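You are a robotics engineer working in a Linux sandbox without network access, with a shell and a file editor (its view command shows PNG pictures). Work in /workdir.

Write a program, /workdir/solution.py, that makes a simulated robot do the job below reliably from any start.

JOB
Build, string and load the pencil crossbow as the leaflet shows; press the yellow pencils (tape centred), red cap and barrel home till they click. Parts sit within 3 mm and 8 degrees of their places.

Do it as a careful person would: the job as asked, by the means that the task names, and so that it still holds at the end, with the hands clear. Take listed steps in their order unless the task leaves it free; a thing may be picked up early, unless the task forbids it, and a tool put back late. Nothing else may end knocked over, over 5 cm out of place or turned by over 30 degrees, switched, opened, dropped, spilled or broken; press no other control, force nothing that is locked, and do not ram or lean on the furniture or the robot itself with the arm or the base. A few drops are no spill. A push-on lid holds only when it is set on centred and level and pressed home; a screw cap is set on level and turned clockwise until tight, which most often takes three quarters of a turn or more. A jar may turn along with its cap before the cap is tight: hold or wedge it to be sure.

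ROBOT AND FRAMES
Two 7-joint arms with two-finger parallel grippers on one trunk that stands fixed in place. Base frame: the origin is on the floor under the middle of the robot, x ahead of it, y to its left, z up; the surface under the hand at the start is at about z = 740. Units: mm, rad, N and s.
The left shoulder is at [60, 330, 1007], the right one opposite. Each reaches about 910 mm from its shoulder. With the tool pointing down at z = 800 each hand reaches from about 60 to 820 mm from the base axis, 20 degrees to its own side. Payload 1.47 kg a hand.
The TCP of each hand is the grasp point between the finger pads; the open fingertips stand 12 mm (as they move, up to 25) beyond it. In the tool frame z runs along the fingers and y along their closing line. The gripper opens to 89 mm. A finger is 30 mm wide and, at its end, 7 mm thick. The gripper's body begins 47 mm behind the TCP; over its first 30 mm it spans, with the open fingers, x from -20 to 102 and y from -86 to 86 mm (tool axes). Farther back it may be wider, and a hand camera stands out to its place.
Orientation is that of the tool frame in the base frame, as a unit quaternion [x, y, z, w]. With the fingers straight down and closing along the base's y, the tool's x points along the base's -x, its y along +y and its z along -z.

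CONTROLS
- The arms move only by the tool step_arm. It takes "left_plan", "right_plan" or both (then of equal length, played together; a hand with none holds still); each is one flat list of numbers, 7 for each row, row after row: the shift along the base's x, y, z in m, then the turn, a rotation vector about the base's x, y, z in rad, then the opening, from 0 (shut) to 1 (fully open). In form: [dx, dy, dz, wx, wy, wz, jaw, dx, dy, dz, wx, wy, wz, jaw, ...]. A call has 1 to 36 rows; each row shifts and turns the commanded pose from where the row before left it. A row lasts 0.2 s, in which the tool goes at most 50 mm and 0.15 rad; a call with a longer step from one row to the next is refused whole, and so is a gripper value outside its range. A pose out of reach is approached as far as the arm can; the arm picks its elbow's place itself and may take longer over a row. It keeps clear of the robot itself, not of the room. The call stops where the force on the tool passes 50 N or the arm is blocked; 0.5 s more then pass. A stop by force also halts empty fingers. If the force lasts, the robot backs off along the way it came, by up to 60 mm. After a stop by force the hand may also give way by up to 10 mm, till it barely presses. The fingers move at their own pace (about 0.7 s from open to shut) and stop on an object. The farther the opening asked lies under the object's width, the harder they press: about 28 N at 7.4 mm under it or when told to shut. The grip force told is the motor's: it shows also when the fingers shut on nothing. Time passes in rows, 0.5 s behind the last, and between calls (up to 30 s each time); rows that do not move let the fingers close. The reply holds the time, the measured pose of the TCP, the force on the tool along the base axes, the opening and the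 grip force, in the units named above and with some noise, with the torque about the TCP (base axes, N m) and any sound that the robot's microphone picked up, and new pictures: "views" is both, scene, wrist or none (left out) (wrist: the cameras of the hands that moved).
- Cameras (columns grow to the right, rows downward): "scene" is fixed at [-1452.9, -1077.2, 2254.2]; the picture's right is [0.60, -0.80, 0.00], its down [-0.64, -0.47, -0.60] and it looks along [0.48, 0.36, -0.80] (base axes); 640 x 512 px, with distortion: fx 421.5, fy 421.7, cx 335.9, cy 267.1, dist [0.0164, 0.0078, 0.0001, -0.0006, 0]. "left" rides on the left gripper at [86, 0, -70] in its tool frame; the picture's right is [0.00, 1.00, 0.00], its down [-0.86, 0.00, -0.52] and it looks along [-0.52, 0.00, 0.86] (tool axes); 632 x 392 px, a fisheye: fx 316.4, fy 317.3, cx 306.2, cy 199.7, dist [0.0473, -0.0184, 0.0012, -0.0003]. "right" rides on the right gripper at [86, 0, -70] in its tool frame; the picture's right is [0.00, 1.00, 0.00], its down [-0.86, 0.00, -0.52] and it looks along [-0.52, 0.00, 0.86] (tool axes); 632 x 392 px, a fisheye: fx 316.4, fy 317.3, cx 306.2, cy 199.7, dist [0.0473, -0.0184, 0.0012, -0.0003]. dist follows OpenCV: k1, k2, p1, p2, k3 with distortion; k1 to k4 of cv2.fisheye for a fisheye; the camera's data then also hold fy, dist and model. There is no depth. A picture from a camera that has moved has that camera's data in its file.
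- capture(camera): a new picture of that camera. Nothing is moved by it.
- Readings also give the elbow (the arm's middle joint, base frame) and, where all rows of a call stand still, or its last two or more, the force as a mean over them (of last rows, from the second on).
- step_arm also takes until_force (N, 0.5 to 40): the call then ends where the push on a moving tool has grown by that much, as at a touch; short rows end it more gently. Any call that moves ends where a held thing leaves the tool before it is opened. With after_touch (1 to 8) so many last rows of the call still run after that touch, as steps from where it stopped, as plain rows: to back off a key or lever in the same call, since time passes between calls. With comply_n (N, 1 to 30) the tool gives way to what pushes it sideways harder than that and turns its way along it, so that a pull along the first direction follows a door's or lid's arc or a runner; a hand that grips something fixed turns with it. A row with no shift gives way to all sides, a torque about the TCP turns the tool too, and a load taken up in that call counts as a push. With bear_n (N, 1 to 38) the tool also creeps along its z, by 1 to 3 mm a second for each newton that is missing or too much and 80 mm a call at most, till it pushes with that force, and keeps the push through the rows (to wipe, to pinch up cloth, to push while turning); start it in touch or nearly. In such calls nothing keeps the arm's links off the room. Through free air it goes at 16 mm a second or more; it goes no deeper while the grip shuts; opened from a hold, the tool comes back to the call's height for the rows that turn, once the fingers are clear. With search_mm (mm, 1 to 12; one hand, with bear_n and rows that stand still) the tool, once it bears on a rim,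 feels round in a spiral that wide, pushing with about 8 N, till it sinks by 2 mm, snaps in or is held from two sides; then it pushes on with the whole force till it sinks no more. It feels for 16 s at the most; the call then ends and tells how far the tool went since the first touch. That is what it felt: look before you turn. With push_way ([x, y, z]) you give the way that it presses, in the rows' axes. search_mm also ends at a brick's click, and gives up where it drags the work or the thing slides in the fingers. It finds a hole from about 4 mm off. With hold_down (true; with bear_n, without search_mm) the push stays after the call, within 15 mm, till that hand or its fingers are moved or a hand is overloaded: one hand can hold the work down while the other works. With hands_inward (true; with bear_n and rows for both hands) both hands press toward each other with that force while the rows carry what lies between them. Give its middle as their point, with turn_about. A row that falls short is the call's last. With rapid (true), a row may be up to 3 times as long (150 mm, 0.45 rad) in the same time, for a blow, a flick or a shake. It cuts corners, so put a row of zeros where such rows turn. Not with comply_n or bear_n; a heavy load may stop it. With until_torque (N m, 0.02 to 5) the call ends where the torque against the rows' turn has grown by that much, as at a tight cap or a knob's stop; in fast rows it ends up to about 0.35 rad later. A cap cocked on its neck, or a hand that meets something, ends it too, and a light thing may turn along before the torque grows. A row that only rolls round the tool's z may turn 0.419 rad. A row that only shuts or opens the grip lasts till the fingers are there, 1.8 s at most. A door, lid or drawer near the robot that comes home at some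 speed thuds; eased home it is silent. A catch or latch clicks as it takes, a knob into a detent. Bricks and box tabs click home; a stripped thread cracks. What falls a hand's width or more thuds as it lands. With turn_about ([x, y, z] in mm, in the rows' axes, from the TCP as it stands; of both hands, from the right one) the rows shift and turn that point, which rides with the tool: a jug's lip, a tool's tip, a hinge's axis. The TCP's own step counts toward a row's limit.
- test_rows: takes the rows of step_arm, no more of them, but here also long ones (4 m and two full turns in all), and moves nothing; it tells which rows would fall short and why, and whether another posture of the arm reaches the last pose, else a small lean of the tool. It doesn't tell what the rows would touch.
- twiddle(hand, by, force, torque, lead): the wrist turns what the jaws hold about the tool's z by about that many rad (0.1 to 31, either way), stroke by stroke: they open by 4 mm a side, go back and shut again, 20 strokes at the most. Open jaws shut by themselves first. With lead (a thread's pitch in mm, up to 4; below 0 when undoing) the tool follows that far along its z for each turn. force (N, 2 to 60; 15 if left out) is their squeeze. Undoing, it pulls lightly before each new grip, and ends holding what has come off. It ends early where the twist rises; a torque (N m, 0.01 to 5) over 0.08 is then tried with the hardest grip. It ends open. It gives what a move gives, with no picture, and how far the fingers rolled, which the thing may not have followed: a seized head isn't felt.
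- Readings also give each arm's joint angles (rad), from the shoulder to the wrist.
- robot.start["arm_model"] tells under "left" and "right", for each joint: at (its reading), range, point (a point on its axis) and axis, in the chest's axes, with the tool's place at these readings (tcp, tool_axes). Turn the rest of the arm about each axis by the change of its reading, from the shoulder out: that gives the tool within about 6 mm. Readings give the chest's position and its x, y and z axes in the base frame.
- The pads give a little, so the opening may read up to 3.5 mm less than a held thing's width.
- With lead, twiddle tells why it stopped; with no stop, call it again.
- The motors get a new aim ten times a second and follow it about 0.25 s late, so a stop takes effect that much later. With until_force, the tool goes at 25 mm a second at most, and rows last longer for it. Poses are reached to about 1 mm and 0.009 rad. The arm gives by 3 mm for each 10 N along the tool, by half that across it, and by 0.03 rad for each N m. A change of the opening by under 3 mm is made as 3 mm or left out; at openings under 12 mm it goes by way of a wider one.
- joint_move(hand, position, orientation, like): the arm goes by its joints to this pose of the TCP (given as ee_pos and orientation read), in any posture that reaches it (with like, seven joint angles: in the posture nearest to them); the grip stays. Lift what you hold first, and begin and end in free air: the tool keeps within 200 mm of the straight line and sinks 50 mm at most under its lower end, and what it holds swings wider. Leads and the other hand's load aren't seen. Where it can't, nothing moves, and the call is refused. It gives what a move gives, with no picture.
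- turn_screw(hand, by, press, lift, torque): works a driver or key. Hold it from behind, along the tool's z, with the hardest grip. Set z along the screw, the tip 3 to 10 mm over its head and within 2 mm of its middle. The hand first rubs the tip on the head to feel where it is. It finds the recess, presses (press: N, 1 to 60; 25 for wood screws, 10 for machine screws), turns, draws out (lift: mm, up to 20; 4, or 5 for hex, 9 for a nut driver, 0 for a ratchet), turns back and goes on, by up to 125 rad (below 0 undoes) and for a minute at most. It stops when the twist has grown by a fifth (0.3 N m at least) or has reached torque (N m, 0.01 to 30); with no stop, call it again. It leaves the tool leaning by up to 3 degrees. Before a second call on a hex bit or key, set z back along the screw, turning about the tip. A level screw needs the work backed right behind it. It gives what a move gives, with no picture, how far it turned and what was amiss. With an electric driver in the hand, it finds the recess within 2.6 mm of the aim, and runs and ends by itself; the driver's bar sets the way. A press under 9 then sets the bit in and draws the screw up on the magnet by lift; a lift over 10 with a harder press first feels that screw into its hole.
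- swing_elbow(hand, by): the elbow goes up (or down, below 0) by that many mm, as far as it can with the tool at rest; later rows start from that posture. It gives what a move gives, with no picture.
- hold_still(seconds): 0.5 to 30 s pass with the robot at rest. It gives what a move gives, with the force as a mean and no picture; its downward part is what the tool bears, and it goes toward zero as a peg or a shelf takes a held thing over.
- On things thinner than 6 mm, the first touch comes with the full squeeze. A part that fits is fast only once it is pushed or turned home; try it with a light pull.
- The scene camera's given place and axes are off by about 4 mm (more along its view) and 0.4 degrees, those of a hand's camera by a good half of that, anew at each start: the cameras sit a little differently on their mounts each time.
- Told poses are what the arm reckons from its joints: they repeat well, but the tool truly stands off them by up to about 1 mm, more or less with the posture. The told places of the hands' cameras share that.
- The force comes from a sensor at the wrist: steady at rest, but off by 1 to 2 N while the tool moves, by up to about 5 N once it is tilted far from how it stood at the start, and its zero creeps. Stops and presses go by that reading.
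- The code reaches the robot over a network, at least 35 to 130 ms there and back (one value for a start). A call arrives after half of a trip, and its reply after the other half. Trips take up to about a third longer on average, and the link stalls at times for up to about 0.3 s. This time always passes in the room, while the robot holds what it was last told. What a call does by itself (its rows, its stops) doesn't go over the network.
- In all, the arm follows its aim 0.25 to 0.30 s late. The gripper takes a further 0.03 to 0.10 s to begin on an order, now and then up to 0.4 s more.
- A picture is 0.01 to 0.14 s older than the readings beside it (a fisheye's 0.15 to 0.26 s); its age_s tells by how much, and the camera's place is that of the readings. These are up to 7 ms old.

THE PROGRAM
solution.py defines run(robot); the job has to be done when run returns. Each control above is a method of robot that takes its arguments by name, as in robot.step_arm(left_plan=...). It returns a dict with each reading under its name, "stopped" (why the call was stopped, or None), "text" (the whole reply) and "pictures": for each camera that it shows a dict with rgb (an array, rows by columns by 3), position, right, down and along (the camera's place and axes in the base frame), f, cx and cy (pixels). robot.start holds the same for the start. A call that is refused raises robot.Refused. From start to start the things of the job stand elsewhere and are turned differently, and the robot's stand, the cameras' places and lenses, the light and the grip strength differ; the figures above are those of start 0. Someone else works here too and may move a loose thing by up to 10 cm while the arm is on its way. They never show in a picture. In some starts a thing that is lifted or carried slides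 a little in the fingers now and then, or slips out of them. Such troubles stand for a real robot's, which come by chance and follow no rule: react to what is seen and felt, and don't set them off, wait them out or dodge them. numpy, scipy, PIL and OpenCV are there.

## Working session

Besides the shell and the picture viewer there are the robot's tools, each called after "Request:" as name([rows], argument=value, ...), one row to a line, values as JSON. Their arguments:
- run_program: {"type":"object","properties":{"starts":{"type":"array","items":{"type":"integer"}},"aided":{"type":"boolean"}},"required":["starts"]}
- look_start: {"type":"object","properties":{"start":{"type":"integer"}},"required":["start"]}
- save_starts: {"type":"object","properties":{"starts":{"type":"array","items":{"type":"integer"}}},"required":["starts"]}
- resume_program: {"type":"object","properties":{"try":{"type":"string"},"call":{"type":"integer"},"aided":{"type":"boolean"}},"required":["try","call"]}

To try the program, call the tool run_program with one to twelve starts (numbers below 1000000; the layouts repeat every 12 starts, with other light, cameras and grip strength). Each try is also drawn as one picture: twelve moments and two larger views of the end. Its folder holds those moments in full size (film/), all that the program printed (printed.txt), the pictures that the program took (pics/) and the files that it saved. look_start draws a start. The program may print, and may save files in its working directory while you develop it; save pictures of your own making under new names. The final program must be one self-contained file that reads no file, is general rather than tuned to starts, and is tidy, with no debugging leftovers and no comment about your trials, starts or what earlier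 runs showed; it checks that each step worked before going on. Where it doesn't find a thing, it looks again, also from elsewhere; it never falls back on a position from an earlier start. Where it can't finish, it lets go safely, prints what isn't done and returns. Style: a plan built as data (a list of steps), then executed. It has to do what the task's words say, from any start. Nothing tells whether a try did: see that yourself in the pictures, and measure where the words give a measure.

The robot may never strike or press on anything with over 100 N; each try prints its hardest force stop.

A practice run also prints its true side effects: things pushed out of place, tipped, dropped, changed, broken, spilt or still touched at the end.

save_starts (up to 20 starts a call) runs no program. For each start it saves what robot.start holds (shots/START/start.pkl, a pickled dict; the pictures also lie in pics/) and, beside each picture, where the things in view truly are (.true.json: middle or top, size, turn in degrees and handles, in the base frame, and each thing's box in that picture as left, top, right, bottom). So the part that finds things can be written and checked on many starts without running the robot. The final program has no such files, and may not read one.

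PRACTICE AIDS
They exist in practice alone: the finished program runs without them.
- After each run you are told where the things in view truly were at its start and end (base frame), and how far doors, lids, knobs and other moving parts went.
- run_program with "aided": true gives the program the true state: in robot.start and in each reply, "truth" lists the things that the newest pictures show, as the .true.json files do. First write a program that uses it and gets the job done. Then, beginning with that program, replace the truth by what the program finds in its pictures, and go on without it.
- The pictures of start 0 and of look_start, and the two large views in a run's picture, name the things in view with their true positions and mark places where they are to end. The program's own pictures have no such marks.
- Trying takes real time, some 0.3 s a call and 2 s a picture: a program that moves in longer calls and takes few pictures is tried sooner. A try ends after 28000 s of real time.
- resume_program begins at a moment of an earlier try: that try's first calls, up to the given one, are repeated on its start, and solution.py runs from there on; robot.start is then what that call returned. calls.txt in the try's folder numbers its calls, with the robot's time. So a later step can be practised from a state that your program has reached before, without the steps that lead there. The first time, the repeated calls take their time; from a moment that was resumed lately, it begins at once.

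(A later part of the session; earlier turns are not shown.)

```bash
cd /workdir; cat src/g_grasp.py
```

```text
# ---------------------------------------------------------------- choosing a grip

# Pairs of faces to grip by: their middle, the axis across them, their distance and their half sizes.
# A part is built in only by the pairs that close along its y.
FACES = {
    "saddle": [((0, 0, 9.75), 1, 28, (14, 0, 9.75))],
    "cap": [((0, 0, 4.6), 1, 34.2, (17.1, 0, 4.6)), ((19.05, 0, 7.55), 0, 72.3, (0, 7.4, 3))],
    "band": [((0, 0, 0), 1, 21.8, (7.1, 0, 6.1)), ((0, 0, 0), 0, 14.2, (0, 10.9, 6.1))],
    "peg": [((0, 0, 0), 1, 21.7, (12.8, 0, 6.1)), ((-8.25, 0, 12.25), 0, 71.9, (0, 4.65, 8.5))],
    "tip": [((0, 0, 0), 1, 23, (11.5, 0, 6.7)), ((0, 0, 0), 0, 23, (0, 11.5, 6.7)), ((5, 0, 0), 2, 13.4, (6, 11.5, 0))],
    "yellow": [((x, 0, 0), 1, 8, (12, 0, 1.5)) for x in (-72, 72, -75, 75, -58, 58, 0)],
    "green": [((x, 0, 0), 1, 8, (12, 0, 1.5)) for x in (15, 8, 22, -50, -72)],
    "barrel": [((x, 0, 0), 1, 8, (12, 0, 1.5)) for x in (0, 25)],
    "dart": [((-19, 0, 0), 1, 3, (12, 0, 1))],
}
MOST_LEAN = 62
APPROACH = 35.0
RELEASE = 6.0

Grip = collections.namedtuple("Grip", "tool width cost")
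# The poses that a part has to be held in, the last being where it is let go, from at most `drop` above it.
Seat = collections.namedtuple("Seat", "poses hands drop cost")
Choice = collections.namedtuple("Choice", "cost arm part T grip opening seat drop")


@functools.lru_cache(None)
def grips(kind, final):
    """Tool poses in a part's frame. They cost more the less of the faces the pads cover."""
    found = []
    depths = (5, 4, 3, 2.3) if kind in RODS else (7, 5.5, 4, 2.5, 1, -0.5, -2, -4)
    sides = (0,) if kind in RODS + ("saddle",) else (0, 3, -3, 6, -6, 10, -10)
    for rank, (centre, axis, width, half) in enumerate(FACES[kind]):
        if final and axis != 1:
            continue
        y, end = np.eye(3)[axis], fingertip(width)
        face = centre + np.unique(grid(1, 1, 1, step=0.25) * half, axis=0)
        for sign, pitch in itertools.product((1, -1), np.arange(0, 360, 7.5)):
            z = apply(turn(y, pitch), EX if axis == 2 else -EZ)
            base = pose(np.c_[np.cross(sign * y, z), sign * y, z], centre)
            local = apply(inverse(base), face)
            for depth, side in itertools.product(depths, sides):
                covered = np.mean((np.abs(local[:, 0] - side) < 14.2) & (local[:, 2] < depth - 1.2))
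                if covered > 0.3:
                    cost = 2.5 * (1 - covered) + 0.04 * abs(side) + 0.1 * rank + 0.1 * (5 - depth) * (kind in RODS)
                    found.append(Grip(base @ shift(side, 0, depth - end), width, cost))
    return found


def release_opening(width):
    return max(width + RELEASE, 14.0)


def effort(hand, tools, drop=0.0):
    """How awkward each of many tool poses is for a hand, and how far its last joint is turned in them."""
    lean = np.degrees(np.arccos(np.clip(-tools[:, 2, 2], -1, 1)))
    wrist = tools[:, :3, 3] - WRIST * tools[:, :3, 2] - SHOULDER[hand]
    stretch, roll = np.linalg.norm(wrist, axis=1), wrap(heading(tools[:, :3, 0].T) - heading(wrist.T))
    cost = (lean / 25) ** 2 + (np.maximum(stretch - 660, 0) / 55) ** 2 + ramp(np.abs(roll), 145, 165)
    lowest = (tools[:, 2, :3] @ palm(30).corners.T).min(1) + tools[:, 2, 3] + drop
    return np.where((lean > MOST_LEAN) | (stretch > REACH) | (lowest < TABLE), np.inf, cost), roll


def choose(cell, part, seats, final, symmetries=None, usable=lambda seat: True):
    """The best hand and grip with which to take a part and bring it to one of the seats, or None."""
    options = grips(part.kind, final)
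    tools, widths, costs = (np.array(column) for column in zip(*options))
    poses = [part.T @ S for S in symmetries or SYMMETRIES[part.kind]]
    ranked = []
    for h, hand in enumerate(HANDS):
        for p, T in enumerate(poses):
            taking, roll = effort(hand, T @ tools)
            for failed in cell.spoilt:
                taking += 2 * (np.abs((T @ tools - failed)[:, :3] * [30, 30, 30, 1]).max((1, 2)) < 4)
            index = np.flatnonzero(taking < np.inf)
            for s, seat in enumerate(seats):
                if hand in seat.hands:
                    placing, last_roll = effort(hand, seat.poses[-1] @ tools[index], seat.drop)
                    turning = np.abs(last_roll - roll[index]) / (120 if part.kind == "tip" else 400)
                    total = costs[index] + taking[index] + 1.5 * placing + turning + seat.cost
                    ranked.append(np.c_[total, np.tile([h, p, s], (len(index), 1)), index][total < np.inf])
    ranked = np.vstack(ranked + [np.zeros((0, 5))])

    @functools.lru_cache(None)
    def take(h, p, g):
        """The further cost of the opening and the room at the part, and that opening."""
        arm, T = cell.arms[HANDS[h]], poses[p] @ tools[g]
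        best = None
        for extra, play in ((0, 11), (0.3, 7), (0.8, 4.5)):
            opening = min(max(widths[g] + play, 14), FULL_OPENING)
            room = cell.room(arm, T, opening, 3, alone=True)
            if room > 1 and all(cell.room(arm, T @ shift(z=-back), opening, 3, alone=True) > 1 for back in (12, 24, APPROACH)):
                best = min(best or (np.inf,), (extra + 0.3 * (3 - room), opening))
            if room >= 3:
                break
        if best and all(arm.chain.posture(U) is not None for U in (T, T @ shift(z=-APPROACH))):
            return best
        return None

    @functools.lru_cache(None)
    def put(h, s, g):
        """The further cost of the drop and the room at the seat, and that drop."""
        arm, held = cell.arms[HANDS[h]], [T @ tools[g] for T in seats[s].poses]
        for drop in np.arange(0, seats[s].drop + 0.1):
            room = 3
            for T in held[::-1]:
                room = cell.room(arm, raised(T, drop), release_opening(widths[g]), room, without=[part], alone=True) if room > 0 else room
            if room > (0.3 if drop else 1):
                if all(arm.chain.posture(T) is not None for T in held + [raised(held[0], 30)]):
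                    return 0.25 * drop + 0.3 * (3 - room) * (drop == 0), drop
                break
        return None

    best = None
    for cost, *indices in ranked[np.argsort(ranked[:, 0])]:
        if best and cost > best.cost - 0.05 or put.cache_info().currsize > 2500:
            break
        h, p, s, g = map(int, indices)
        if take(h, p, g) and put(h, s, g):
            cost += take(h, p, g)[0] + put(h, s, g)[0]
            if (best is None or cost < best.cost) and usable(seats[s]):
                best = Choice(cost, cell.arms[HANDS[h]], part, poses[p], options[g], take(h, p, g)[1], seats[s], put(h, s, g)[1])
    log("   choose", part.kind, "final" if final else "stage", len(ranked), take.cache_info().currsize, put.cache_info().currsize, DESCRIBE(best))
    return best


# ---------------------------------------------------------------- taking and letting go

def pick(cell, choice, lift=30):
    """Grips a part, after a last look at it, and lifts it."""
    arm, part, grip = choice.arm, choice.part, choice.grip
    cell.travel(arm, choice.T @ grip.tool @ shift(z=-APPROACH), choice.opening)
    view, screens = arm.look(), cell.bodies([part])
    seen = Part(part.kind, choice.T, (1, 1, 1, 0.003, 0.003, 0.003))
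    align(seen, [view], grid(4, 4, 0), screens, most=None)
    for _ in range(2):
        fit([seen], [view], (3, 2, 1.5), screens, settle=False)
        seen.T = seen.T + np.outer(np.r_[seen.middle() - view.eye(), 0], [0, 0, 0, 1]) * (
            (choice.T - seen.T)[2, 3] / (seen.middle() - view.eye())[2])
    log("   last look", rel(choice.T, seen.T), round(seen.score, 2), round(part.score, 2))
    if seen.score < 0.5 * part.score or apart(seen.T, choice.T)[0] > 5:
        raise Failure(f"the {part.kind} is not where it was")
    target = shift(*(seen.T - choice.T)[:3, 3]) @ choice.T @ grip.tool
    if not arm.move(target @ shift(z=-9), mm=5, until_force=3):
        arm.move(target, mm=1.5, until_force=3, rest=1)
    short = inverse(target) @ arm.tool()
    if short[2, 3] > -2.2:
        arm.settle(target @ shift(z=min(short[2, 3], 0) * bool(arm.rig.reply["stopped"])), 0.35)
        arm.set_jaw(0)
    log("   picked", rel(target, arm.tool()), "opening", arm.opening(), "width", grip.width, "force", arm.force())
    if arm.jaw or abs(arm.opening() - grip.width) > min(2.5, grip.width / 2):
        cell.spoilt.append(target)
        arm.set_jaw(choice.opening)
        arm.move(target @ shift(z=-APPROACH), mm=10)
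        raise Failure(f"the fingers did not get hold of the {part.kind}")
    miss = (inverse(arm.tool()) @ target)[:3, 3]
    arm.load, arm.width = Part(part.kind, shift(miss[0], 0, miss[2]) @ inverse(grip.tool), hand=arm.hand), grip.width
    cell.loose.remove(part)
    if lift:
        start = arm.tool()
        stopped = arm.move(raised(start, 12), mm=3, until_force=6)
        cell.check_load(arm)
        if stopped and arm.tool()[2, 3] < start[2, 3] + 8:
            arm.move(start, mm=3)
            let_go(cell, arm)
            raise Failure(f"the {part.kind} is stuck")
        arm.lift(lift - 12)
        cell.check_load(arm)


def let_go(cell, arm):
    """Opens the fingers a little and draws them up. Gives the part, where it was left."""
    cell.check_load(arm)
    part, arm.load = Part(arm.load.kind, arm.tool() @ arm.load.T), None
    cell.loose.append(part)
    arm.set_jaw(release_opening(arm.width))
    arm.lift(APPROACH)
    return part


def holding(arm, T):
    """The tool pose that puts the load at a pose."""
    return T @ inverse(arm.load.T)


def sight_load(cell, arm):
    """Finds the jig, and how the load sits in the fingers, in one picture. Gives that view."""
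    view, load = arm.look(), arm.load
    if not cell.refit("jig", [view], [load]):
        raise Failure("the jig is not where it was")
    steady = fit([Part(load.kind, load.T, (0.8, 0.15, 0.25, 0.002, 0.004, 0.002), arm.hand)], [view], (3, 2, 1.5), settle=False)
    pivot, slid = shift(z=fingertip(arm.width) - 5), []
    for pitch in (0, 5, -5, 11, -11, 18, -18, 26, -26):
        slid.append(Part(load.kind, pivot @ turn(EY, pitch) @ inverse(pivot) @ load.T, (3, 0.15, 1.5, 0.002, 0.05, 0.002), arm.hand))
        slid[-1].agreement = align(slid[-1], [view], grid(10, 0, 8) + [0, 0, 3], most=None)
    slid = [fit([part], [view], (4, 3, 2, 1.5), settle=False) for part in sorted(slid, key=lambda part: -part.agreement)[:3]]
    slid = max(slid, key=lambda part: part.score)
    log("   in hand", rel(load.T, steady.T), round(steady.score, 2), "slid", rel(load.T, slid.T), round(slid.score, 2), "view", view.error[:3], TRUTH(Part(load.kind, arm.tool() @ load.T)))
    arm.load = slid if slid.score > steady.score + 0.08 else steady
    return view


def lower(cell, arm, T, below=1.0):
    """Sets the load down gently at a pose, or on whatever it meets before."""
    target = holding(arm, T)
    arm.settle(raised(target, 7))
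    arm.move(raised(target, -below), mm=1, until_force=2)
    log("   lowered", rel(T, arm.tool() @ arm.load.T), arm.rig.reply["stopped"] and "touch")
    cell.check_load(arm)


# ---------------------------------------------------------------- the string

RING = np.array([-5.45, 0, 18.8])
HANG = 167.0  # from the ring of a held tip down to the foot of the one that hangs from it


def twin(cell, part):
    return next((other for other in cell.bodies([part]) if other.kind == "tip"), None) if part.kind == "tip" else None


def carry_slowly(cell, arm, poses):
    """Carries the load through poses along straight legs, so that the string is led."""
    path = [holding(arm, T) for T in poses]
    path = [lifted(arm.hand, T, 0) for T in path[:-1]] + path[-1:]
    if not cell.follow(arm, path, mm=14, rad=0.09):
        end = path[-1]
        turned = lifted(arm.hand, pose(end[:3, :3], arm.tool()[:3, 3]), arm.tool()[2, 3] + 25)
        joints = arm.chain.posture(turned)
        if joints is None or not arm.swing(turned, joints) or not cell.follow(arm, [end], mm=14, rad=0.09):
            raise Failure("the string can't be led that way")


def stand_twin(cell, arm, R, place):
    """Lets the loose tip hang from the held one, which rights it, and stands it on a place."""
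    def ring_at(R, point, z):
        return pose(R[:3, :3], np.r_[point[:2], z] - R[:3, :3] @ RING)

    for _ in range(3):
        other, held = twin(cell, arm.load), arm.tool() @ arm.load.T
        ring, high = apply(other.T, RING), TABLE + 95 + HANG
        rising = [ring_at(held, apply(held, RING), ring[2] + 75), ring_at(held, ring, ring[2] + 115), ring_at(held, ring, high)]
        carry_slowly(cell, arm, rising)
        other.T = shift(*place + [0, 0, 7])
        carry_slowly(cell, arm, [ring_at(R, place, high)])
        arm.play(arm.still(10))
        arm.move(holding(arm, ring_at(R, place, place[2] + HANG - 25)), mm=6, rest=2)
        cell.check_load(arm)
        views = [arm.look()]
        aside = R[:3, :3] @ EY if abs(R[2, 1]) < 0.7 else R[:3, :3] @ EX
        if cell.follow(arm, [holding(arm, ring_at(R, place + 45 * aside, place[2] + 105))], mm=12):
            views.append(arm.look())
        found = cell.make_out(other, views, 45)
        log("   stood", found and (found.middle() - place, round(angle(found.T[:3, 2], EZ)), round(found.score, 2), TRUTH(found)))
        if found:
            other.T = found.T
            if angle(found.T[:3, 2], EZ) < 20 and abs(found.T[2, 3] - place[2] - 7) < 5:
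                return
    raise Failure("the hanging tip did not land upright")


# ---------------------------------------------------------------- setting a part down to take it anew

def free_places(cell, part):
    """Places with room around them, the best first: on the tray, or on the jig for a tip that is tied to it."""
    other = twin(cell, part)
    if other in cell.built.values():
        side = np.sign(apply(inverse(cell.jig()), other.middle())[1])
        return [apply(cell.jig(), [x, 58 * side, 26]) for x in (-70, -95)]
    tray = cell.furniture["tray"]
    places = apply(tray.T, grid(60, 90, 0, step=15) + [0, 0, BOARD])
    things = [apply(b.T, b.shape.skin) for b in cell.loose if b not in (part, other)]
    things = np.vstack(things + [apply(tray.T, np.vstack(tray.shape.pieces[1:]))])
    room = np.linalg.norm(places[:, None, :2] - things[:, :2], axis=2).min(1)
    worth = np.minimum(room, 80) - 0.1 * np.linalg.norm(places[:, None, :2] - [s[:2] for s in SHOULDER.values()], axis=2).max(1)
    chosen = []
    for place in places[np.argsort(-worth)]:
        if all(np.linalg.norm(place - earlier) > 70 for earlier in chosen):
            chosen.append(place)
    return chosen[:2]


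def resting_on(kind, R, place):
    """The pose of a part that touches a level top, with its middle over a place."""
    corners = apply(R, SHAPES[kind].corners)
    return shift(*place - np.r_[apply(R, SHAPES[kind].centre)[:2], corners[:, 2].min()]) @ R


def staging_seats(cell, part):
    """Seats from which a part could be taken better: upright, or leaning so little that it falls upright, or at least less far from it."""
    places, tilt = free_places(cell, part), min(angle(part.T[:3, :3] @ S[:3, 2], EZ) for S in SYMMETRIES[part.kind])
    if twin(cell, part) in cell.loose:
        places, stands = places[1:], [(pose(part.T[:3, :3]), 0)]
    else:
        stands = [(np.eye(4), 0)] + [(turn(axis, a), 1 + (a / 14) ** 2) for axis in (EX, EY) for a in (-27, -14, 14, 27) if tilt > 40]
        stands += [(R, 25) for R in resting_attitudes(part.kind) if 40 < angle(R[:3, 2], EZ) < tilt - 30 and part.kind not in RODS]
    seats = []
    for (rank, place), (R, cost), yaw in itertools.product(enumerate(places), stands, range(0, 360, 30)):
        T = resting_on(part.kind, turn(EZ, yaw) @ R, place)
        if clearance(Part(part.kind, raised(T, 4)), cell.bodies([part, twin(cell, part)]), 3) >= 3:
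            seats.append(Seat([T], HANDS, 0, cost + 0.3 * rank))
    return seats


def set_down(cell, arm, T):
    if twin(cell, arm.load) in cell.loose:
        stand_twin(cell, arm, T, free_places(cell, arm.load)[0])
    if arm.load.kind == "tip":
        carry_slowly(cell, arm, [raised(T, 75), raised(T, 20)])
    else:
        cell.travel(arm, holding(arm, raised(T, 20)))
    lower(cell, arm, T, 3)
    return let_go(cell, arm)


def restage(cell, part, seat):
    """Moves a part to where it can be taken for its seat."""
    @functools.lru_cache(None)
    def leads_on(index):
        T = seats[index].poses[0]
        if twin(cell, part) in cell.loose or seats[index].cost > 20:
            return True
        staged = Part(part.kind, resting_on(part.kind, turn(EZ, heading(T[:3, 0])), np.r_[apply(T, part.shape.centre)[:2], Part(part.kind, T).heights()[0]]))
        cell.loose[cell.loose.index(part)] = staged
        choice = choose(cell, staged, [seat], True)
        cell.loose[cell.loose.index(staged)] = part
        return choice is not None and choice.cost < 5

    seats = staging_seats(cell, part)
    choice = choose(cell, part, seats, False, usable=lambda s: leads_on(next(k for k, other in enumerate(seats) if other is s)))
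    if choice is None:
        cell.misses += 1
        raise Failure(f"the {part.kind} can't be gripped as it lies")
    pick(cell, choice)
    return set_down(cell, choice.arm, choice.seat.poses[0])


def fetch(cell, part, seat):
    """Takes a loose part with a grip that suits its seat, setting it down on the way if need be."""
    for attempt in range(4):
        other = twin(cell, part)
        if other in cell.loose and not other.convincing():
            other = cell.study(other, cell.handiest(other.middle()))
        if part.kind == "tip" and other is None:
            raise Failure("the other tip was not found")
        choices = [choose(cell, p, [seat], True) for p in (part, other) if p in cell.loose]
        choice = min((c for c in choices if c), key=lambda c: c.cost, default=None)
        if choice and choice.cost < 6 + 2 * attempt:
            pick(cell, choice)
            return choice
        try:
            moved = restage(cell, part, seat)
        except Failure:
            if other not in cell.loose or part not in cell.loose:
                raise
            moved = restage(cell, other, seat)
        moved = twin(cell, moved) if twin(cell, moved) in cell.loose else moved
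        part = cell.locate(part.kind, seat.hands, moved.middle())
    raise Failure(f"no grip on the {part.kind} suits its seat")
```

```bash
cd /workdir; cat src/h_steps.py
```

```text
# ---------------------------------------------------------------- the crossbow as the leaflet shows it

# Each part's kind and its pose on the jig
SEATS = {
    "saddle": ("saddle", shift(0, 0, 48)),
    "first yellow pencil": ("yellow", shift(4.2, 0, 56.6) @ turn(EZ, 90)),
    "second yellow pencil": ("yellow", shift(-4.2, 0, 56.6) @ turn(EZ, 90)),
    "first green pencil": ("green", shift(-64, 4.2, 63.8)),
    "second green pencil": ("green", shift(-64, -4.2, 63.8)),
    "cap": ("cap", shift(0, 0, 62.1)),
    "right band": ("band", shift(0, -53.8, 56.6) @ turn(EZ, 90)),
    "left band": ("band", shift(0, 53.8, 56.6) @ turn(EZ, -90)),
    "peg": ("peg", shift(-141.5, 0, 63.8)),
    "barrel": ("barrel", shift(49.5, 0, 75.6)),
    "right tip": ("tip", shift(0, -79.3, 56.6) @ turn(EZ, 90)),
    "left tip": ("tip", shift(0, 79.3, 56.6) @ turn(EZ, -90)),
    "dart": ("dart", shift(89.5, 0, 75.6)),
}
JIG_TOP = 26.0

# How a part slides on: along or against its x, how far from its seat it meets its guides, where and how high
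# it can be rested on them to feel their height, where the hand stops, the guides' kind, and the hands that can do it
Thread = collections.namedtuple("Thread", "sign entry rest rise stop guides hands")
THREADS = {
    "band": Thread(1, 40.8, 24, 9.56, 0, "yellow", ("right",)),
    "tip": Thread(1, 19.7, 6, 10.16, -1.5, "yellow", ("right",)),
    "peg": Thread(1, 22.7, 6, 9.56, -1.5, "green", ("left",)),
    "dart": Thread(-1, 79.7, 75, 5.4, 39, "barrel", HANDS),
}
# Where the fingertips press, on the jig, the heading of their closing line, their opening and the first force tried
Press = collections.namedtuple("Press", "point across opening force")
PRESSES = {
    "first yellow pencil": Press((0, 0, 60.8), 90, 38, 12),
    "second yellow pencil": Press((0, 0, 60.8), 90, 38, 19),
    "cap": Press((-2, 0, 72.5), 0, 0, 27),
    "barrel": Press((32, 0, 79.6), 0, 0, 23),
}


def goal(cell, name):
    return cell.jig() @ SEATS[name][1]


def matched(part, T):
    """A part's pose, taken by that one of its symmetries which is nearest to another pose."""
    return min((part.T @ S for S in SYMMETRIES[part.kind]), key=lambda U: apart(U, T)[1])


def misplacement(part, T):
    """A part's offset from a pose in that pose's axes, and the angle between them."""
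    U = matched(part, T)
    degrees = angle(U[:3, 0], T[:3, 0]) if part.kind in RODS else apart(U, T)[1]
    return apply(inverse(T), U[:3, 3]), degrees


def in_place(part, T):
    offset, degrees = misplacement(part, T)
    return np.linalg.norm(offset * [1, 1, 0.7]) < 2.2 and degrees < (6 if part.kind in THREADS else 4)


def adopt(cell, name, part):
    """Counts a part as built in."""
    T = goal(cell, name)
    cell.loose.remove(part)
    cell.built[name] = Part(part.kind, T @ shift(*misplacement(part, T)[0][:2]))


def verify(cell, arm, name, part):
    """Looks whether a part that was let go sits in its place."""
    views = cell.inspect(arm, goal(cell, name)[:3, 3], ROD_VIEWS if part.kind in ("yellow", "green") else CHECK_VIEWS)
    part.T = goal(cell, name)
    if not cell.refit("jig", views):
        raise Failure("the jig is not where it was")
    screens, fits = cell.bodies([part]), []
    for along in (0, 4):
        seen = Part(part.kind, goal(cell, name), (3, 1, 1, 0.001 if part.kind in RODS else 0.03, 0.03, 0.03))
        align(seen, views, apply(pose(seen.T[:3, :3]), grid(2 * along, along / 2, along / 2)), screens, most=None)
        fits.append(fit([seen], views, (4, 3, 2, 1.5), screens, settle=False))
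    seen = max(fits, key=lambda p: p.score)
    log("   verify", name, rel(goal(cell, name), seen.T), [round(float(p.score), 2) for p in fits], TRUTH(seen))
    if seen.convincing():
        part.T = seen.T
    if not seen.convincing() or not in_place(seen, goal(cell, name)):
        raise Failure(f"the {name} is not in its place")
    adopt(cell, name, part)


# ---------------------------------------------------------------- working with shut fingers

def upright_hand(cell, poses_for, opening, without):
    """The handiest arm and upright tool poses that are free and in reach; poses_for gives them for a turn of the hand."""
    options = []
    for arm, flip in itertools.product(cell.arms.values(), (0, 180)):
        poses = poses_for(flip)
        if all(cell.room(arm, T, opening, 2, without=without, alone=True) > 0.5 and arm.chain.posture(T) is not None for T in poses):
            distance, degrees = apart(arm.tool(), poses[0])
            options.append((effort(arm.hand, np.array(poses))[0].max() + distance / 400 + degrees / 400, arm, poses))
    if not options:
        raise Failure("no hand can get there")
    return min(options, key=lambda option: option[0])[1:]


def shove(cell, part, T, distance):
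    """Pushes a rod by its end, with the fingers' edge, to a pose from some distance along its x."""
    end = part.shape.centre[0] + np.sign(distance) * (part.shape.half[0] + 16)
    height = fingertip(0) - (8 if part.kind == "dart" else 3)
    aside = 0 if part.kind in ("dart", "barrel") else 3 * np.sign(apply(inverse(T), cell.jig()[:3, 3])[1])
    stations = [T @ shift(end + distance + 5 * np.sign(distance), -aside, height + up) for up in (30, 0)] + [T @ shift(end, -aside, height)]
    arm, (above, start, finish) = upright_hand(cell, lambda flip: [S @ turn(EZ, flip) @ DOWN for S in stations], 0, [part])
    cell.travel(arm, above, 0)
    if not arm.move(start, mm=4, until_force=2):
        arm.settle(start)
        back = shift(*T[:3, 0] * np.sign(distance) * 4)
        if not arm.move(back @ finish, mm=2, until_force=3):
            arm.move(finish, mm=0.6, until_force=2, rest=2)
        log("   shoved", rel(finish, arm.tool()), arm.rig.reply["stopped"] and "touch", arm.force())
        arm.move(back @ arm.tool())
    arm.lift(APPROACH)
    return arm


def hold_jig(cell, worker, tools):
    """Has the other hand hold the jig down, clear of the worker in all its poses."""
    arm, options = cell.rig.other(worker), []
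    in_way = [Body(shape, T) for T in tools for shape in hand_shapes(30)]
    links = worker.chain.links(worker.joints())
    for spot, lean, yaw in itertools.product(lattice((-150, -115, -75, 58), (-68, 68)), (0, 15, 30, 40), range(0, 360, 45)):
        point = apply(cell.jig(), [*spot, JIG_TOP])
        away = point - tools[-1][:3, 3]
        for toward in (heading(-away), arm.bearing(point))[:1 + bool(lean)]:
            R = leaning(yaw, toward, lean)
            T = shift(*point - np.r_[apply(R, [0, 0, fingertip(0)])[:2], apply(R, fingers(0).corners)[:, 2].min()]) @ R
            options.append((0.5 * effort(arm.hand, T[None])[0][0] + (250 / np.linalg.norm(away)) ** 2, T))
    best = np.inf, None
    for cost, T in sorted(options, key=lambda option: option[0]):
        if cost >= best[0]:
            break
        room = min(clearance(Body(shape, U), in_way, 60) for U in (raised(T, 30), raised(T, 70)) for shape in hand_shapes(0)[2:])
        cost += ((60 - room) / 15) ** 2
        if room > 15 and cost < best[0] and all(cell.room(arm, raised(T, up), 0, 9, alone=True) > 8 for up in (9, 25, 50)):
            postures = [arm.chain.posture(raised(T, up)) for up in (0, 110)]
            if all(joints is not None for joints in postures):
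                cost += (max(190 - np.linalg.norm(arm.chain.links(postures[0])[:, None] - links, axis=2).min(), 0) / 25) ** 2
                best = min(best, (cost, T), key=lambda option: option[0])
    T = best[1]
    if T is None:
        raise Failure("there is no room to hold the jig")
    log("   hold", round(best[0], 1), apply(inverse(cell.jig()) @ T, [0, 0, 24.6]), stance(T))
    cell.holder = arm
    cell.travel(arm, raised(T, 30), 0)
    arm.move(raised(T, 5), mm=5, until_force=3)
    if not arm.move(raised(T, -5), mm=1, until_force=3):
        raise Failure("the holding hand did not find the jig")
    arm.play(arm.still(8), bear_n=14, hold_down=True, push_way=[0, 0, -1])
    log("   held", rel(T, arm.tool()), arm.force())


def free_jig(cell):
    arm = cell.holder
    if arm:
        arm.lift(45)
        cell.park(arm)
        cell.holder = None


# ---------------------------------------------------------------- the steps

def lay(cell, name):
    """Lays a part into its seat from above."""
    kind = SEATS[name][0]
    part = cell.locate(kind, HANDS, goal(cell, name)[:3, 3])
    offset, degrees = misplacement(part, goal(cell, name))
    if in_place(part, goal(cell, name)):
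        return adopt(cell, name, part)
    if kind in RODS and np.linalg.norm(offset[1:]) < 2 and degrees < 2.5 and abs(offset[0]) < 30 and cell.attempt < 4:
        return verify(cell, shove(cell, part, goal(cell, name), offset[0]), name, part)
    choice = fetch(cell, part, Seat([goal(cell, name)], HANDS, 11 * (kind in RODS), 0))
    arm = choice.arm
    cell.travel(arm, holding(arm, raised(goal(cell, name), max(choice.drop + 12, 18))))
    sight_load(cell, arm)
    T = raised(goal(cell, name), choice.drop)
    if cell.room(arm, raised(holding(arm, T), 3), arm.width) < 0 or not arm.reaches([holding(arm, T)]):
        raise Failure(f"the {name} has slid too far in the fingers")
    cell.clicks = cell.rig.clicks
    lower(cell, arm, T)
    verify(cell, arm, name, let_go(cell, arm))


def press(cell, name):
    """Presses a part home with the fingertips until it clicks."""
    point, across, opening, force = PRESSES[name]
    top = cell.jig() @ shift(*point) @ shift(z=fingertip(opening))
    arm, (above, near) = upright_hand(cell, lambda flip: [raised(top, up) @ turn(EZ, across + 90 + flip) @ DOWN for up in (22, 4)], opening, [])
    if cell.rig.clicks == cell.clicks:
        cell.travel(arm, above, opening)
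        arm.move(near, mm=5, until_force=3)
        arm.settle(near)
        arm.move(raised(near, -9), mm=1, until_force=3)
        touch = arm.tool()
        for push in np.minimum(force + np.array([0, 7, 14]), 38):
            arm.move(raised(touch, -26), mm=0.8, until_force=float(push))
            log("   pressed", push, rel(raised(near, -4), arm.tool()), arm.force(), cell.rig.clicks - cell.clicks)
            if cell.rig.clicks > cell.clicks:
                break
        arm.lift(APPROACH)
    part = cell.built.pop(name)
    cell.loose.append(part)
    try:
        verify(cell, arm, name, part)
    except Failure:
        adopt(cell, name, part)
        raise
    if cell.rig.clicks == cell.clicks:
        raise Failure(f"the {name} did not click")


def out_from(T, thread, distance, up=0.0):
    """The pose of a part that is still some way from its seat on its guides."""
    return raised(T @ shift(-thread.sign * distance), up)


def on_guides(cell, name, thread, view, screens):
    """A part's seat, moved sideways and turned onto the rods that guide it as the view shows them."""
    known = [part for part in cell.built.values() if part.kind == thread.guides]
    guides = [Part(part.kind, part.T, (1, 0.4, 0.02, 1e-4, 1e-4, 0.004)) for part in known]
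    fit(guides, [view], (3, 2, 1.5), cell.bodies(known) + screens, settle=False)
    local = np.array([inverse(goal(cell, name)) @ guide.T for guide in guides])
    slopes = local[:, 1, 0] / local[:, 0, 0]
    aside = np.mean(local[:, 1, 3] - slopes * local[:, 0, 3])
    log("   guides", round(aside, 2), np.degrees(slopes), [round(float(g.score), 2) for g in guides])
    return goal(cell, name) @ shift(y=aside) @ turn(EZ, np.degrees(slopes.mean()))


def slide(cell, arm, T, thread):
    """Pushes the load along its guides step by step, giving way sideways. Gives how far it stays from its seat."""
    rest, axes = arm.feel(), T[:3, :3] * [thread.sign, 1, 1]
    for _ in range(60):
        cell.check_load(arm)
        short = (T - arm.tool() @ arm.load.T)[:3, 3] @ axes[:, 0]
        force = (arm.force() - rest) @ axes
        log("      slide", rel(T, arm.tool() @ arm.load.T), "F", force)
        entering = short > thread.entry - 4
        if short < thread.stop + 0.3 or -force[0] > (2.5 if thread.sign < 0 else 5 if entering or short < 1.5 else 9):
            break
        step = 1.0 if entering or short < 2.5 else min(4, 1 + (thread.entry - short) / 6, short - 1.6)
        give = np.where(np.abs(force[1:]) > 0.4, force[1:] * [0.12, 0.2], 0)
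        arm.play([arm.row(np.r_[axes @ [min(step, short - thread.stop), *give], 0, 0, 0])] + arm.still(3))
    return short


def enter(cell, arm, name, thread):
    """Feels the guides' height with the load, then slides it onto them."""
    view = sight_load(cell, arm)
    T = on_guides(cell, name, thread, view, [arm.load])
    resting = out_from(T, thread, thread.rest, thread.rise)
    if min(cell.room(arm, holding(arm, U), arm.width) for U in (resting, out_from(T, thread, thread.stop))) < -0.5:
        raise Failure(f"the {name} has slid too far in the fingers")
    arm.settle(holding(arm, raised(resting, 4)))
    touched = arm.move(holding(arm, raised(resting, -5)), mm=0.5, until_force=1 if thread.sign < 0 else 1.5)
    cell.check_load(arm)
    felt = (resting - arm.tool() @ arm.load.T)[2, 3]
    log("   touch", rel(resting, arm.tool() @ arm.load.T), bool(touched))
    if not touched:
        raise Failure(f"the {name} did not meet its guides")
    arm.load.T = arm.load.T @ shift(z=felt)
    arm.lift(3)
    arm.move(holding(arm, out_from(T, thread, thread.entry + 4, thread.rise + 3)), mm=8)
    for aside, up in ((0, 0), (0, 0.7), (0, -0.7), (0.8, 0), (-0.8, 0), (0, 1.4), (0, -1.4), (1.5, 0), (-1.5, 0)):
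        start = holding(arm, out_from(T, thread, thread.entry + 3, up) @ shift(y=aside))
        arm.move(start, mm=6, until_force=4)
        arm.settle(start, 0.15)
        if slide(cell, arm, T, thread) < thread.entry - 5:
            return
        log("   jammed", aside, up)
        arm.move(shift(*-5 * thread.sign * T[:3, 0]) @ arm.tool(), mm=3)
    arm.lift(APPROACH)
    raise Failure(f"the {name} does not go on")


def engaged(part, T, thread):
    offset, degrees = misplacement(part, T)
    return np.linalg.norm(offset[1:]) < 5 and degrees < 25 and -15 < -thread.sign * offset[0] < thread.entry


def bring(cell, arm, name, T):
    """Carries the load to the jig. The string is led behind the barrel."""
    other, side = twin(cell, arm.load), np.sign(SEATS[name][1][1, 3])
    if other is None:
        return cell.travel(arm, holding(arm, T))
    if other in cell.loose:
        stand_twin(cell, arm, T, apply(cell.jig(), [-80, 56 * side, JIG_TOP]))
        via, start = [(-40, 85 * side, 120)], []
    else:
        held = arm.tool() @ arm.load.T
        via, start = [(-50, -25 * side, 105), (-12, 40 * side, 95)], [raised(held, TABLE + 105 - held[2, 3])]
    carry_slowly(cell, arm, start + [pose(T[:3, :3], apply(cell.jig(), point)) for point in via] + [T])


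def mount(cell, name, part, thread):
    """Takes a loose part and slides it onto its guides. Gives the arm that did it, and the part."""
    stations = [out_from(goal(cell, name), thread, *at) for at in (
        (thread.rest, thread.rise), (thread.entry + 4, 0), (max(thread.stop, 0), 0))]
    arm = fetch(cell, part, Seat(stations, thread.hands, 0, 0)).arm
    bring(cell, arm, name, raised(stations[0], 9))
    if thread.sign > 0:
        hold_jig(cell, arm, [holding(arm, T) for T in [raised(stations[2], APPROACH)] + stations[1:]])
    enter(cell, arm, name, thread)
    return arm, let_go(cell, arm)


def thread_on(cell, name):
    """Slides a band, a tip or the peg onto its pair of pencils while the other hand holds the jig."""
    kind = SEATS[name][0]
    thread = THREADS[kind]
    part = cell.locate(kind, thread.hands, goal(cell, name)[:3, 3])
    T = goal(cell, name)
    if in_place(part, T):
        return adopt(cell, name, part)
    if engaged(part, T, thread):
        short = -misplacement(part, T)[0][0]
        part.T = out_from(T, thread, short)
        choice = choose(cell, part, [Seat([T], thread.hands, 0, 0)], True, [np.eye(4)])
        if choice is None:
            raise Failure(f"the {name} can't be gripped where it sits")
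        arm = choice.arm
        pick(cell, choice, lift=0)
        try:
            hold_jig(cell, arm, [U @ choice.grip.tool for U in (raised(T, APPROACH), part.T, T)])
            slide(cell, arm, T, thread) if short > 0 else arm.move(holding(arm, T), mm=1, until_force=8)
        finally:
            part = let_go(cell, arm) if arm.load else part
    else:
        arm, part = mount(cell, name, part, thread)
    free_jig(cell)
    verify(cell, arm, name, part)


def load(cell, name):
    """Slides the dart's shaft into the barrel, and pushes its head home."""
    thread = THREADS["dart"]
    part = cell.locate("dart", HANDS, goal(cell, name)[:3, 3])
    if not engaged(part, goal(cell, name), thread):
        part = mount(cell, name, part, thread)[1]
    distance = max(misplacement(part, goal(cell, name))[0][0], 1)
    verify(cell, shove(cell, part, goal(cell, name), distance), name, part)


def confirm(cell, name):
    """Looks at a part once more, and puts it right if later work has moved it."""
    if name not in cell.built:
        return thread_on(cell, name)
    part = cell.built.pop(name)
    cell.loose.append(part)
    verify(cell, cell.handiest(part.middle(), ("right",)), name, part)


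PLAN = [
    (lay, "saddle"),
    (lay, "first yellow pencil"), (press, "first yellow pencil"),
    (lay, "second yellow pencil"), (press, "second yellow pencil"),
    (lay, "first green pencil"), (lay, "second green pencil"),
    (lay, "cap"), (press, "cap"),
    (thread_on, "right band"), (thread_on, "left band"),
    (thread_on, "peg"),
    (lay, "barrel"), (press, "barrel"),
    (thread_on, "right tip"), (thread_on, "left tip"),
    (load, "dart"),
    (confirm, "right band"), (confirm, "left band"), (confirm, "right tip"), (confirm, "left tip"), (confirm, "peg"),
]
ATTEMPTS = 7


# ---------------------------------------------------------------- carrying out the plan

def empty_hands(cell):
    """Lets go of the jig, and sets down what a hand still holds."""
    free_jig(cell)
    for arm in cell.arms.values():
        if arm.load:
            cell.check_load(arm)
            places = free_places(cell, arm.load)
            R = pose((arm.tool() @ arm.load.T)[:3, :3])
            poses = [resting_on(arm.load.kind, turn(EZ, yaw) @ R, place) for place in places[twin(cell, arm.load) in cell.loose:]
                     for yaw in (0, 45, -45, 90, -90, 135, -135, 180)]
            poses = [T for T in poses if arm.chain.posture(holding(arm, T)) is not None] or poses
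            arm.lift(25, until_force=6)
            set_down(cell, arm, max(poses, key=lambda T: round(cell.room(arm, holding(arm, raised(T, 6)), arm.width + RELEASE, 5, arm.load))))


def perform(cell, action, name):
    """Tries a step until it has worked. Gives the last trouble if it never did."""
    trouble = None
    for cell.attempt in range(ATTEMPTS):
        try:
            log("STEP", action.__name__, name, cell.attempt, cell.rig.reply["clock"])
            empty_hands(cell)
            if not cell.surveys or cell.attempt in (3, 5) or "jig" in str(trouble):
                cell.survey()
            action(cell, name)
            return None
        except (Failure, cell.rig.robot.Refused) as failure:
            log("FAILURE", failure, WHERE())
            trouble = failure
    return trouble


def stand_back(cell):
    for finish in (empty_hands, lambda c: c.park(c.arms["left"]), lambda c: c.park(c.arms["right"])):
        try:
            finish(cell)
        except (Failure, cell.rig.robot.Refused) as failure:
            print("While standing back:", failure)


def run(robot):
    cell = Cell(robot, [kind for kind, _ in SEATS.values()])
    for number, (action, name) in enumerate(PLAN):
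        trouble = perform(cell, action, name)
        if trouble:
            print(f"Stopped because {trouble}. Not done:", "; ".join(f"{a.__name__} {n}" for a, n in PLAN[number:]))
            break
    else:
        print("The crossbow is built, strung and loaded.")
    stand_back(cell)
```

```bash
cd /workdir; cat x0.py | head -120
```

```text
import pickle, time, os
np.set_printoptions(suppress=True,precision=2,linewidth=170)
def colour_map(v,c): return None
_log=[]
def log(*a):
    if not _log: _log.append(open('log.txt','a'))
    print(*a,file=_log[0],flush=True)
class Proxy:
    def __init__(s,r,n=0): s.r=r; s.n=n; s.start=r.start; s.Refused=r.Refused; s.truth={}; s.note(r.start); s.heard=0
    def note(s,rep):
        if rep.get('truth'): s.lasttruth=rep['truth']
    def __getattr__(s,k):
        f=getattr(s.r,k)
        def g(**kw):
            s.n+=1; rep=f(**kw); s.note(rep); s.heard+=bool(rep.get('heard'))
            if k!='capture' and k!='test_rows':
                extra={a:b for a,b in rep.items() if not a.startswith(('left_','right_','chest','stopped in','stops so')) and 'joints allow' not in a and a not in('text','pictures','truth','clock') and b is not None}
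                if 'by as much' in extra.get('stopped',''): del extra['stopped']
                if extra: log('   #',s.n,rep['clock'],extra)
            if k=='test_rows' and 'every row' not in rep['text']: log('   #',s.n,rep['text'][:260])
            return rep
        return g
def keep(v,tag,**kw):
    keep.n=getattr(keep,'n',0)+1
    pickle.dump(dict(hand=v.hand,told=v.mount.told,merr=v.mount.error,rgb=v.rgb,focal=v.focal,middle=v.middle,dist=v.dist,reading=v.reading,error=v.error,opening=v.opening,**kw),open(f'k_{keep.n:03d}_{tag}.pkl','wb'))
    return v
def eye_pose(arm,P,yaw,pitch,polar,side,dist):
    """tool pose that sees P at this polar angle from tool z and sideways angle"""
    R=turn(EZ,yaw)@turn(EY,-pitch)@DOWN
    d=unit([-np.tan(np.radians(polar)),np.tan(np.radians(side))/np.cos(np.radians(polar)),1])
    return shift(*(np.array(P,float)-R[:3,:3]@(arm.mount.place()[:3,3]+dist*d)))@R
def over(T,z): 
    U=T.copy(); U[2,3]=max(z,T[2,3]); return U
def travel(arm,T,z=885,**kw):
    if arm.tool()[2,3]<z-5: arm.move(over(arm.tool(),z))
    H=over(T,z); q=arm.posture(H)
    if q is None: log('NO POSTURE',stance(H)); arm.move(H)
    else: arm.swing(H,q)
    if T[2,3]<z: return arm.move(T,**kw)
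def tr(robot,*names):
    for t in robot.lasttruth:
        if any(n in t['name'] for n in names): log('      truth',t['name'],t['centre'],t.get('yaw'),t.get('tilt'),{k:v for k,v in t.items() if k not in('name','centre','yaw','tilt','size','box','foot_top_z')})
def checkpoint(robot,rig,S,tag):
    pickle.dump(dict(S=S,err={h:a.mount.error for h,a in rig.arms.items()},told={h:a.mount.told for h,a in rig.arms.items()},jaw={h:a.jaw for h,a in rig.arms.items()},chain={h:vars(a.chain) for h,a in rig.arms.items()},n=robot.n),open(f'cp_{tag}.pkl','wb'))
    log('CHECKPOINT',tag,'call',robot.n,'clock',rig.reply['clock'])
def restore(robot,f):
    d=pickle.load(open(f,'rb')); rig=Rig.__new__(Rig); rig.robot=robot; rig.reply=robot.start; rig.clicks=0; rig.arms={}; robot.n=d['n']
    for h in HANDS:
        a=Arm.__new__(Arm); a.rig=rig; a.hand=h; a.jaw=d['jaw'][h]; a.mount=Mount.__new__(Mount); a.mount.told=d['told'][h]; a.mount.error=d['err'][h]
        a.chain=Chain.__new__(Chain); vars(a.chain).update(d['chain'][h]); rig.arms[h]=a
    return rig,d['S']
def G_at(p,width,below,yaw=0,pitch=0):
    """tool pose in the part's frame: fingertips `below` under p; camera on +x side for yaw=0"""
    return shift(*p)@turn(EZ,yaw)@turn(EY,pitch)@turn(EX,180)@shift(z=below-fingertip(width))
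def rel(A,B):
    d=twist_between(np.eye(4),inverse(A)@B); return np.r_[d[:3],np.degrees(d[3:])]
def bodies(S,*skip): return [Body(SHAPES[k.rstrip('12')],T) for k,T in S.items() if k not in skip]
def inspect_(a,P,S,yaw,specs=((20,-25,150),(20,25,150)),tag='look',pitch=0):
    vs=[]
    for i,(polar,side,dist) in enumerate(specs):
        T=eye_pose(a,P,yaw,pitch,polar,side,dist)
        if i==0: travel(a,T,rest=1); vs.append(a.look())
        else: vs.append(a.look(T))
        keep(vs[-1],tag,P=P)
    return vs
def pick(a,T,G,width,kind):
    g=T@G; a.jaw=width+11
    travel(a,g@shift(z=-35)); a.set_jaw(width+11); a.move(g@shift(z=-8)); r=a.move(g,mm=4,until_force=4); a.settle(g); a.set_jaw(0)
    log('pick',kind,'opening',a.opening(),'grip',a.read('grip_force'),'force',a.force(),rel(g,a.tool()))
    H=inverse(a.tool())@T; a.move(raised(a.tool(),30),mm=15); return H
def inhand(a,H,kind,S,skip):
    v=keep(a.look(),'hand'+kind,H=H,S=dict(S))
    sp=[3,.4,3,.01,.1,.01]
    b=Body(SHAPES[kind],H,sp,hand=a.hand); j=Body(SHAPES['jig'],S['jig'])
    fit([b,j],[v],(6,4,2.5,1.5),screens=bodies(S,'jig',skip))
    log('inhand',kind,rel(H,b.T),'score',round(b.score,2),round(j.score,2),'view err',v.error[:3],np.degrees(v.error[3:]),'opening',a.opening())
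    return b.T,v
def guarded(a,T,force,mm=1.0,ref=None):
    t=a.tool(); r=a.move(T,mm=mm,until_force=force); log('  guarded',force,'->',r and r[:18],'short',rel(T,a.tool()) if ref is None else rel(ref,a.tool()),'F',a.force(),'clicks',a.rig.clicks); return r
ROD=[30,30,30,.001,.1,.1]
def check(a,S,k,goal,yaw,P=None,sp=LOOSE):
    a.jaw=89
    v=inspect_(a,goal[:3,3] if P is None else P,S,yaw,tag='after'+k); b=fit([Body(SHAPES[k.rstrip('12')],goal,sp),Body(SHAPES['jig'],S['jig'],[3,3,.01,.0001,.0001,.02])],v,screens=bodies(S,'jig',k)); log('placed',k,rel(goal,b.T),round(b.score,2)); S[k]=b.T
def press(a,T,op,forces):
    robot=a.rig.robot
    a.jaw=op; travel(a,raised(T,10)); a.set_jaw(op); a.settle(raised(T,5)); c=robot.heard
    for f in forces:
        guarded(a,raised(T,-15),f,mm=.8,ref=T)
        if robot.heard>c: break
    a.move(raised(T,30))
def locate(a,S,kind,P,yaw,guesses,specs=((20,-25,150),(20,25,150),(42,0,150))):
    a.jaw=89; v=inspect_(a,P,S,yaw,specs,tag='find'+kind)
    best=[fit([Body(SHAPES[kind],shift(*P)@g@shift(*-SHAPES[kind].centre),LOOSE)],v,(12,10,8,6,4,3,2),settle=False) for g in guesses]
    b=max(best,key=lambda b:b.score); fit([b],v); log('found',kind,b.T[:3],round(b.score,2)); return b.T
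FLAT=[30,30,.3,.001,.001,.5]
def rejig(a,S,yaw,P=(0,0,60),names=('cap','yellow1','yellow2','green1','green2')):
    a.jaw=89; J=S['jig']; v=inspect_(a,apply(J,P),S,yaw,tag='rejig')
    b=fit([Body(SHAPES['jig'],J,[10,10,.01,.0001,.0001,.1])],v,screens=bodies(S,'jig')); log('jig moved',rel(J,b.T),round(b.score,2))
    M=b.T@inverse(J); S['jig']=b.T
    for k in S:
        if k!='jig' and apply(inverse(J),S[k][:3,3])[2]>45: S[k]=M@S[k]
    return b.T
def feel(a):
    a.play(a.still(3)); return a.force()
def slide(a,H,goal,dist,step=1.5,limit=3.5,soft=True):
    """push along goal's -x from dist to 0; log force in goal axes"""
    F0=feel(a); Rg=goal[:3,:3]; bad=0
    for i in range(80):
        p=rel(goal,a.tool()@H); F=Rg.T@(a.force()-F0); log('   slide',p,'F',F)
        if p[0]<.3: return True
        if F[0]>limit: return False
        d=np.array([-min(step if p[0]>dist-14 else 3*step,p[0]),0,0])
        if soft: d[1:]=np.where(np.abs(F[1:])>.4,F[1:]*[.12,.2],0)
        a.play([np.r_[Rg@d/1000,0,0,0,a.jaw/89]]+a.still(3))
def hold(a,T,force=15):
    a.jaw=0; travel(a,raised(T,8)); a.set_jaw(0); a.move(raised(T,-4),mm=2,until_force=3)
    a.play(a.still(8),bear_n=force,hold_down=True); log('hold',rel(T,a.tool()),a.force(),a.rig.reply['text'][:200])
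def mount(R,S,kind,name,H,goal,d,lift,limit=3.5,back=24):
    """d: distance at first touch; lift: centre height over goal when resting on the pencils"""
    robot=R.rig.robot
```

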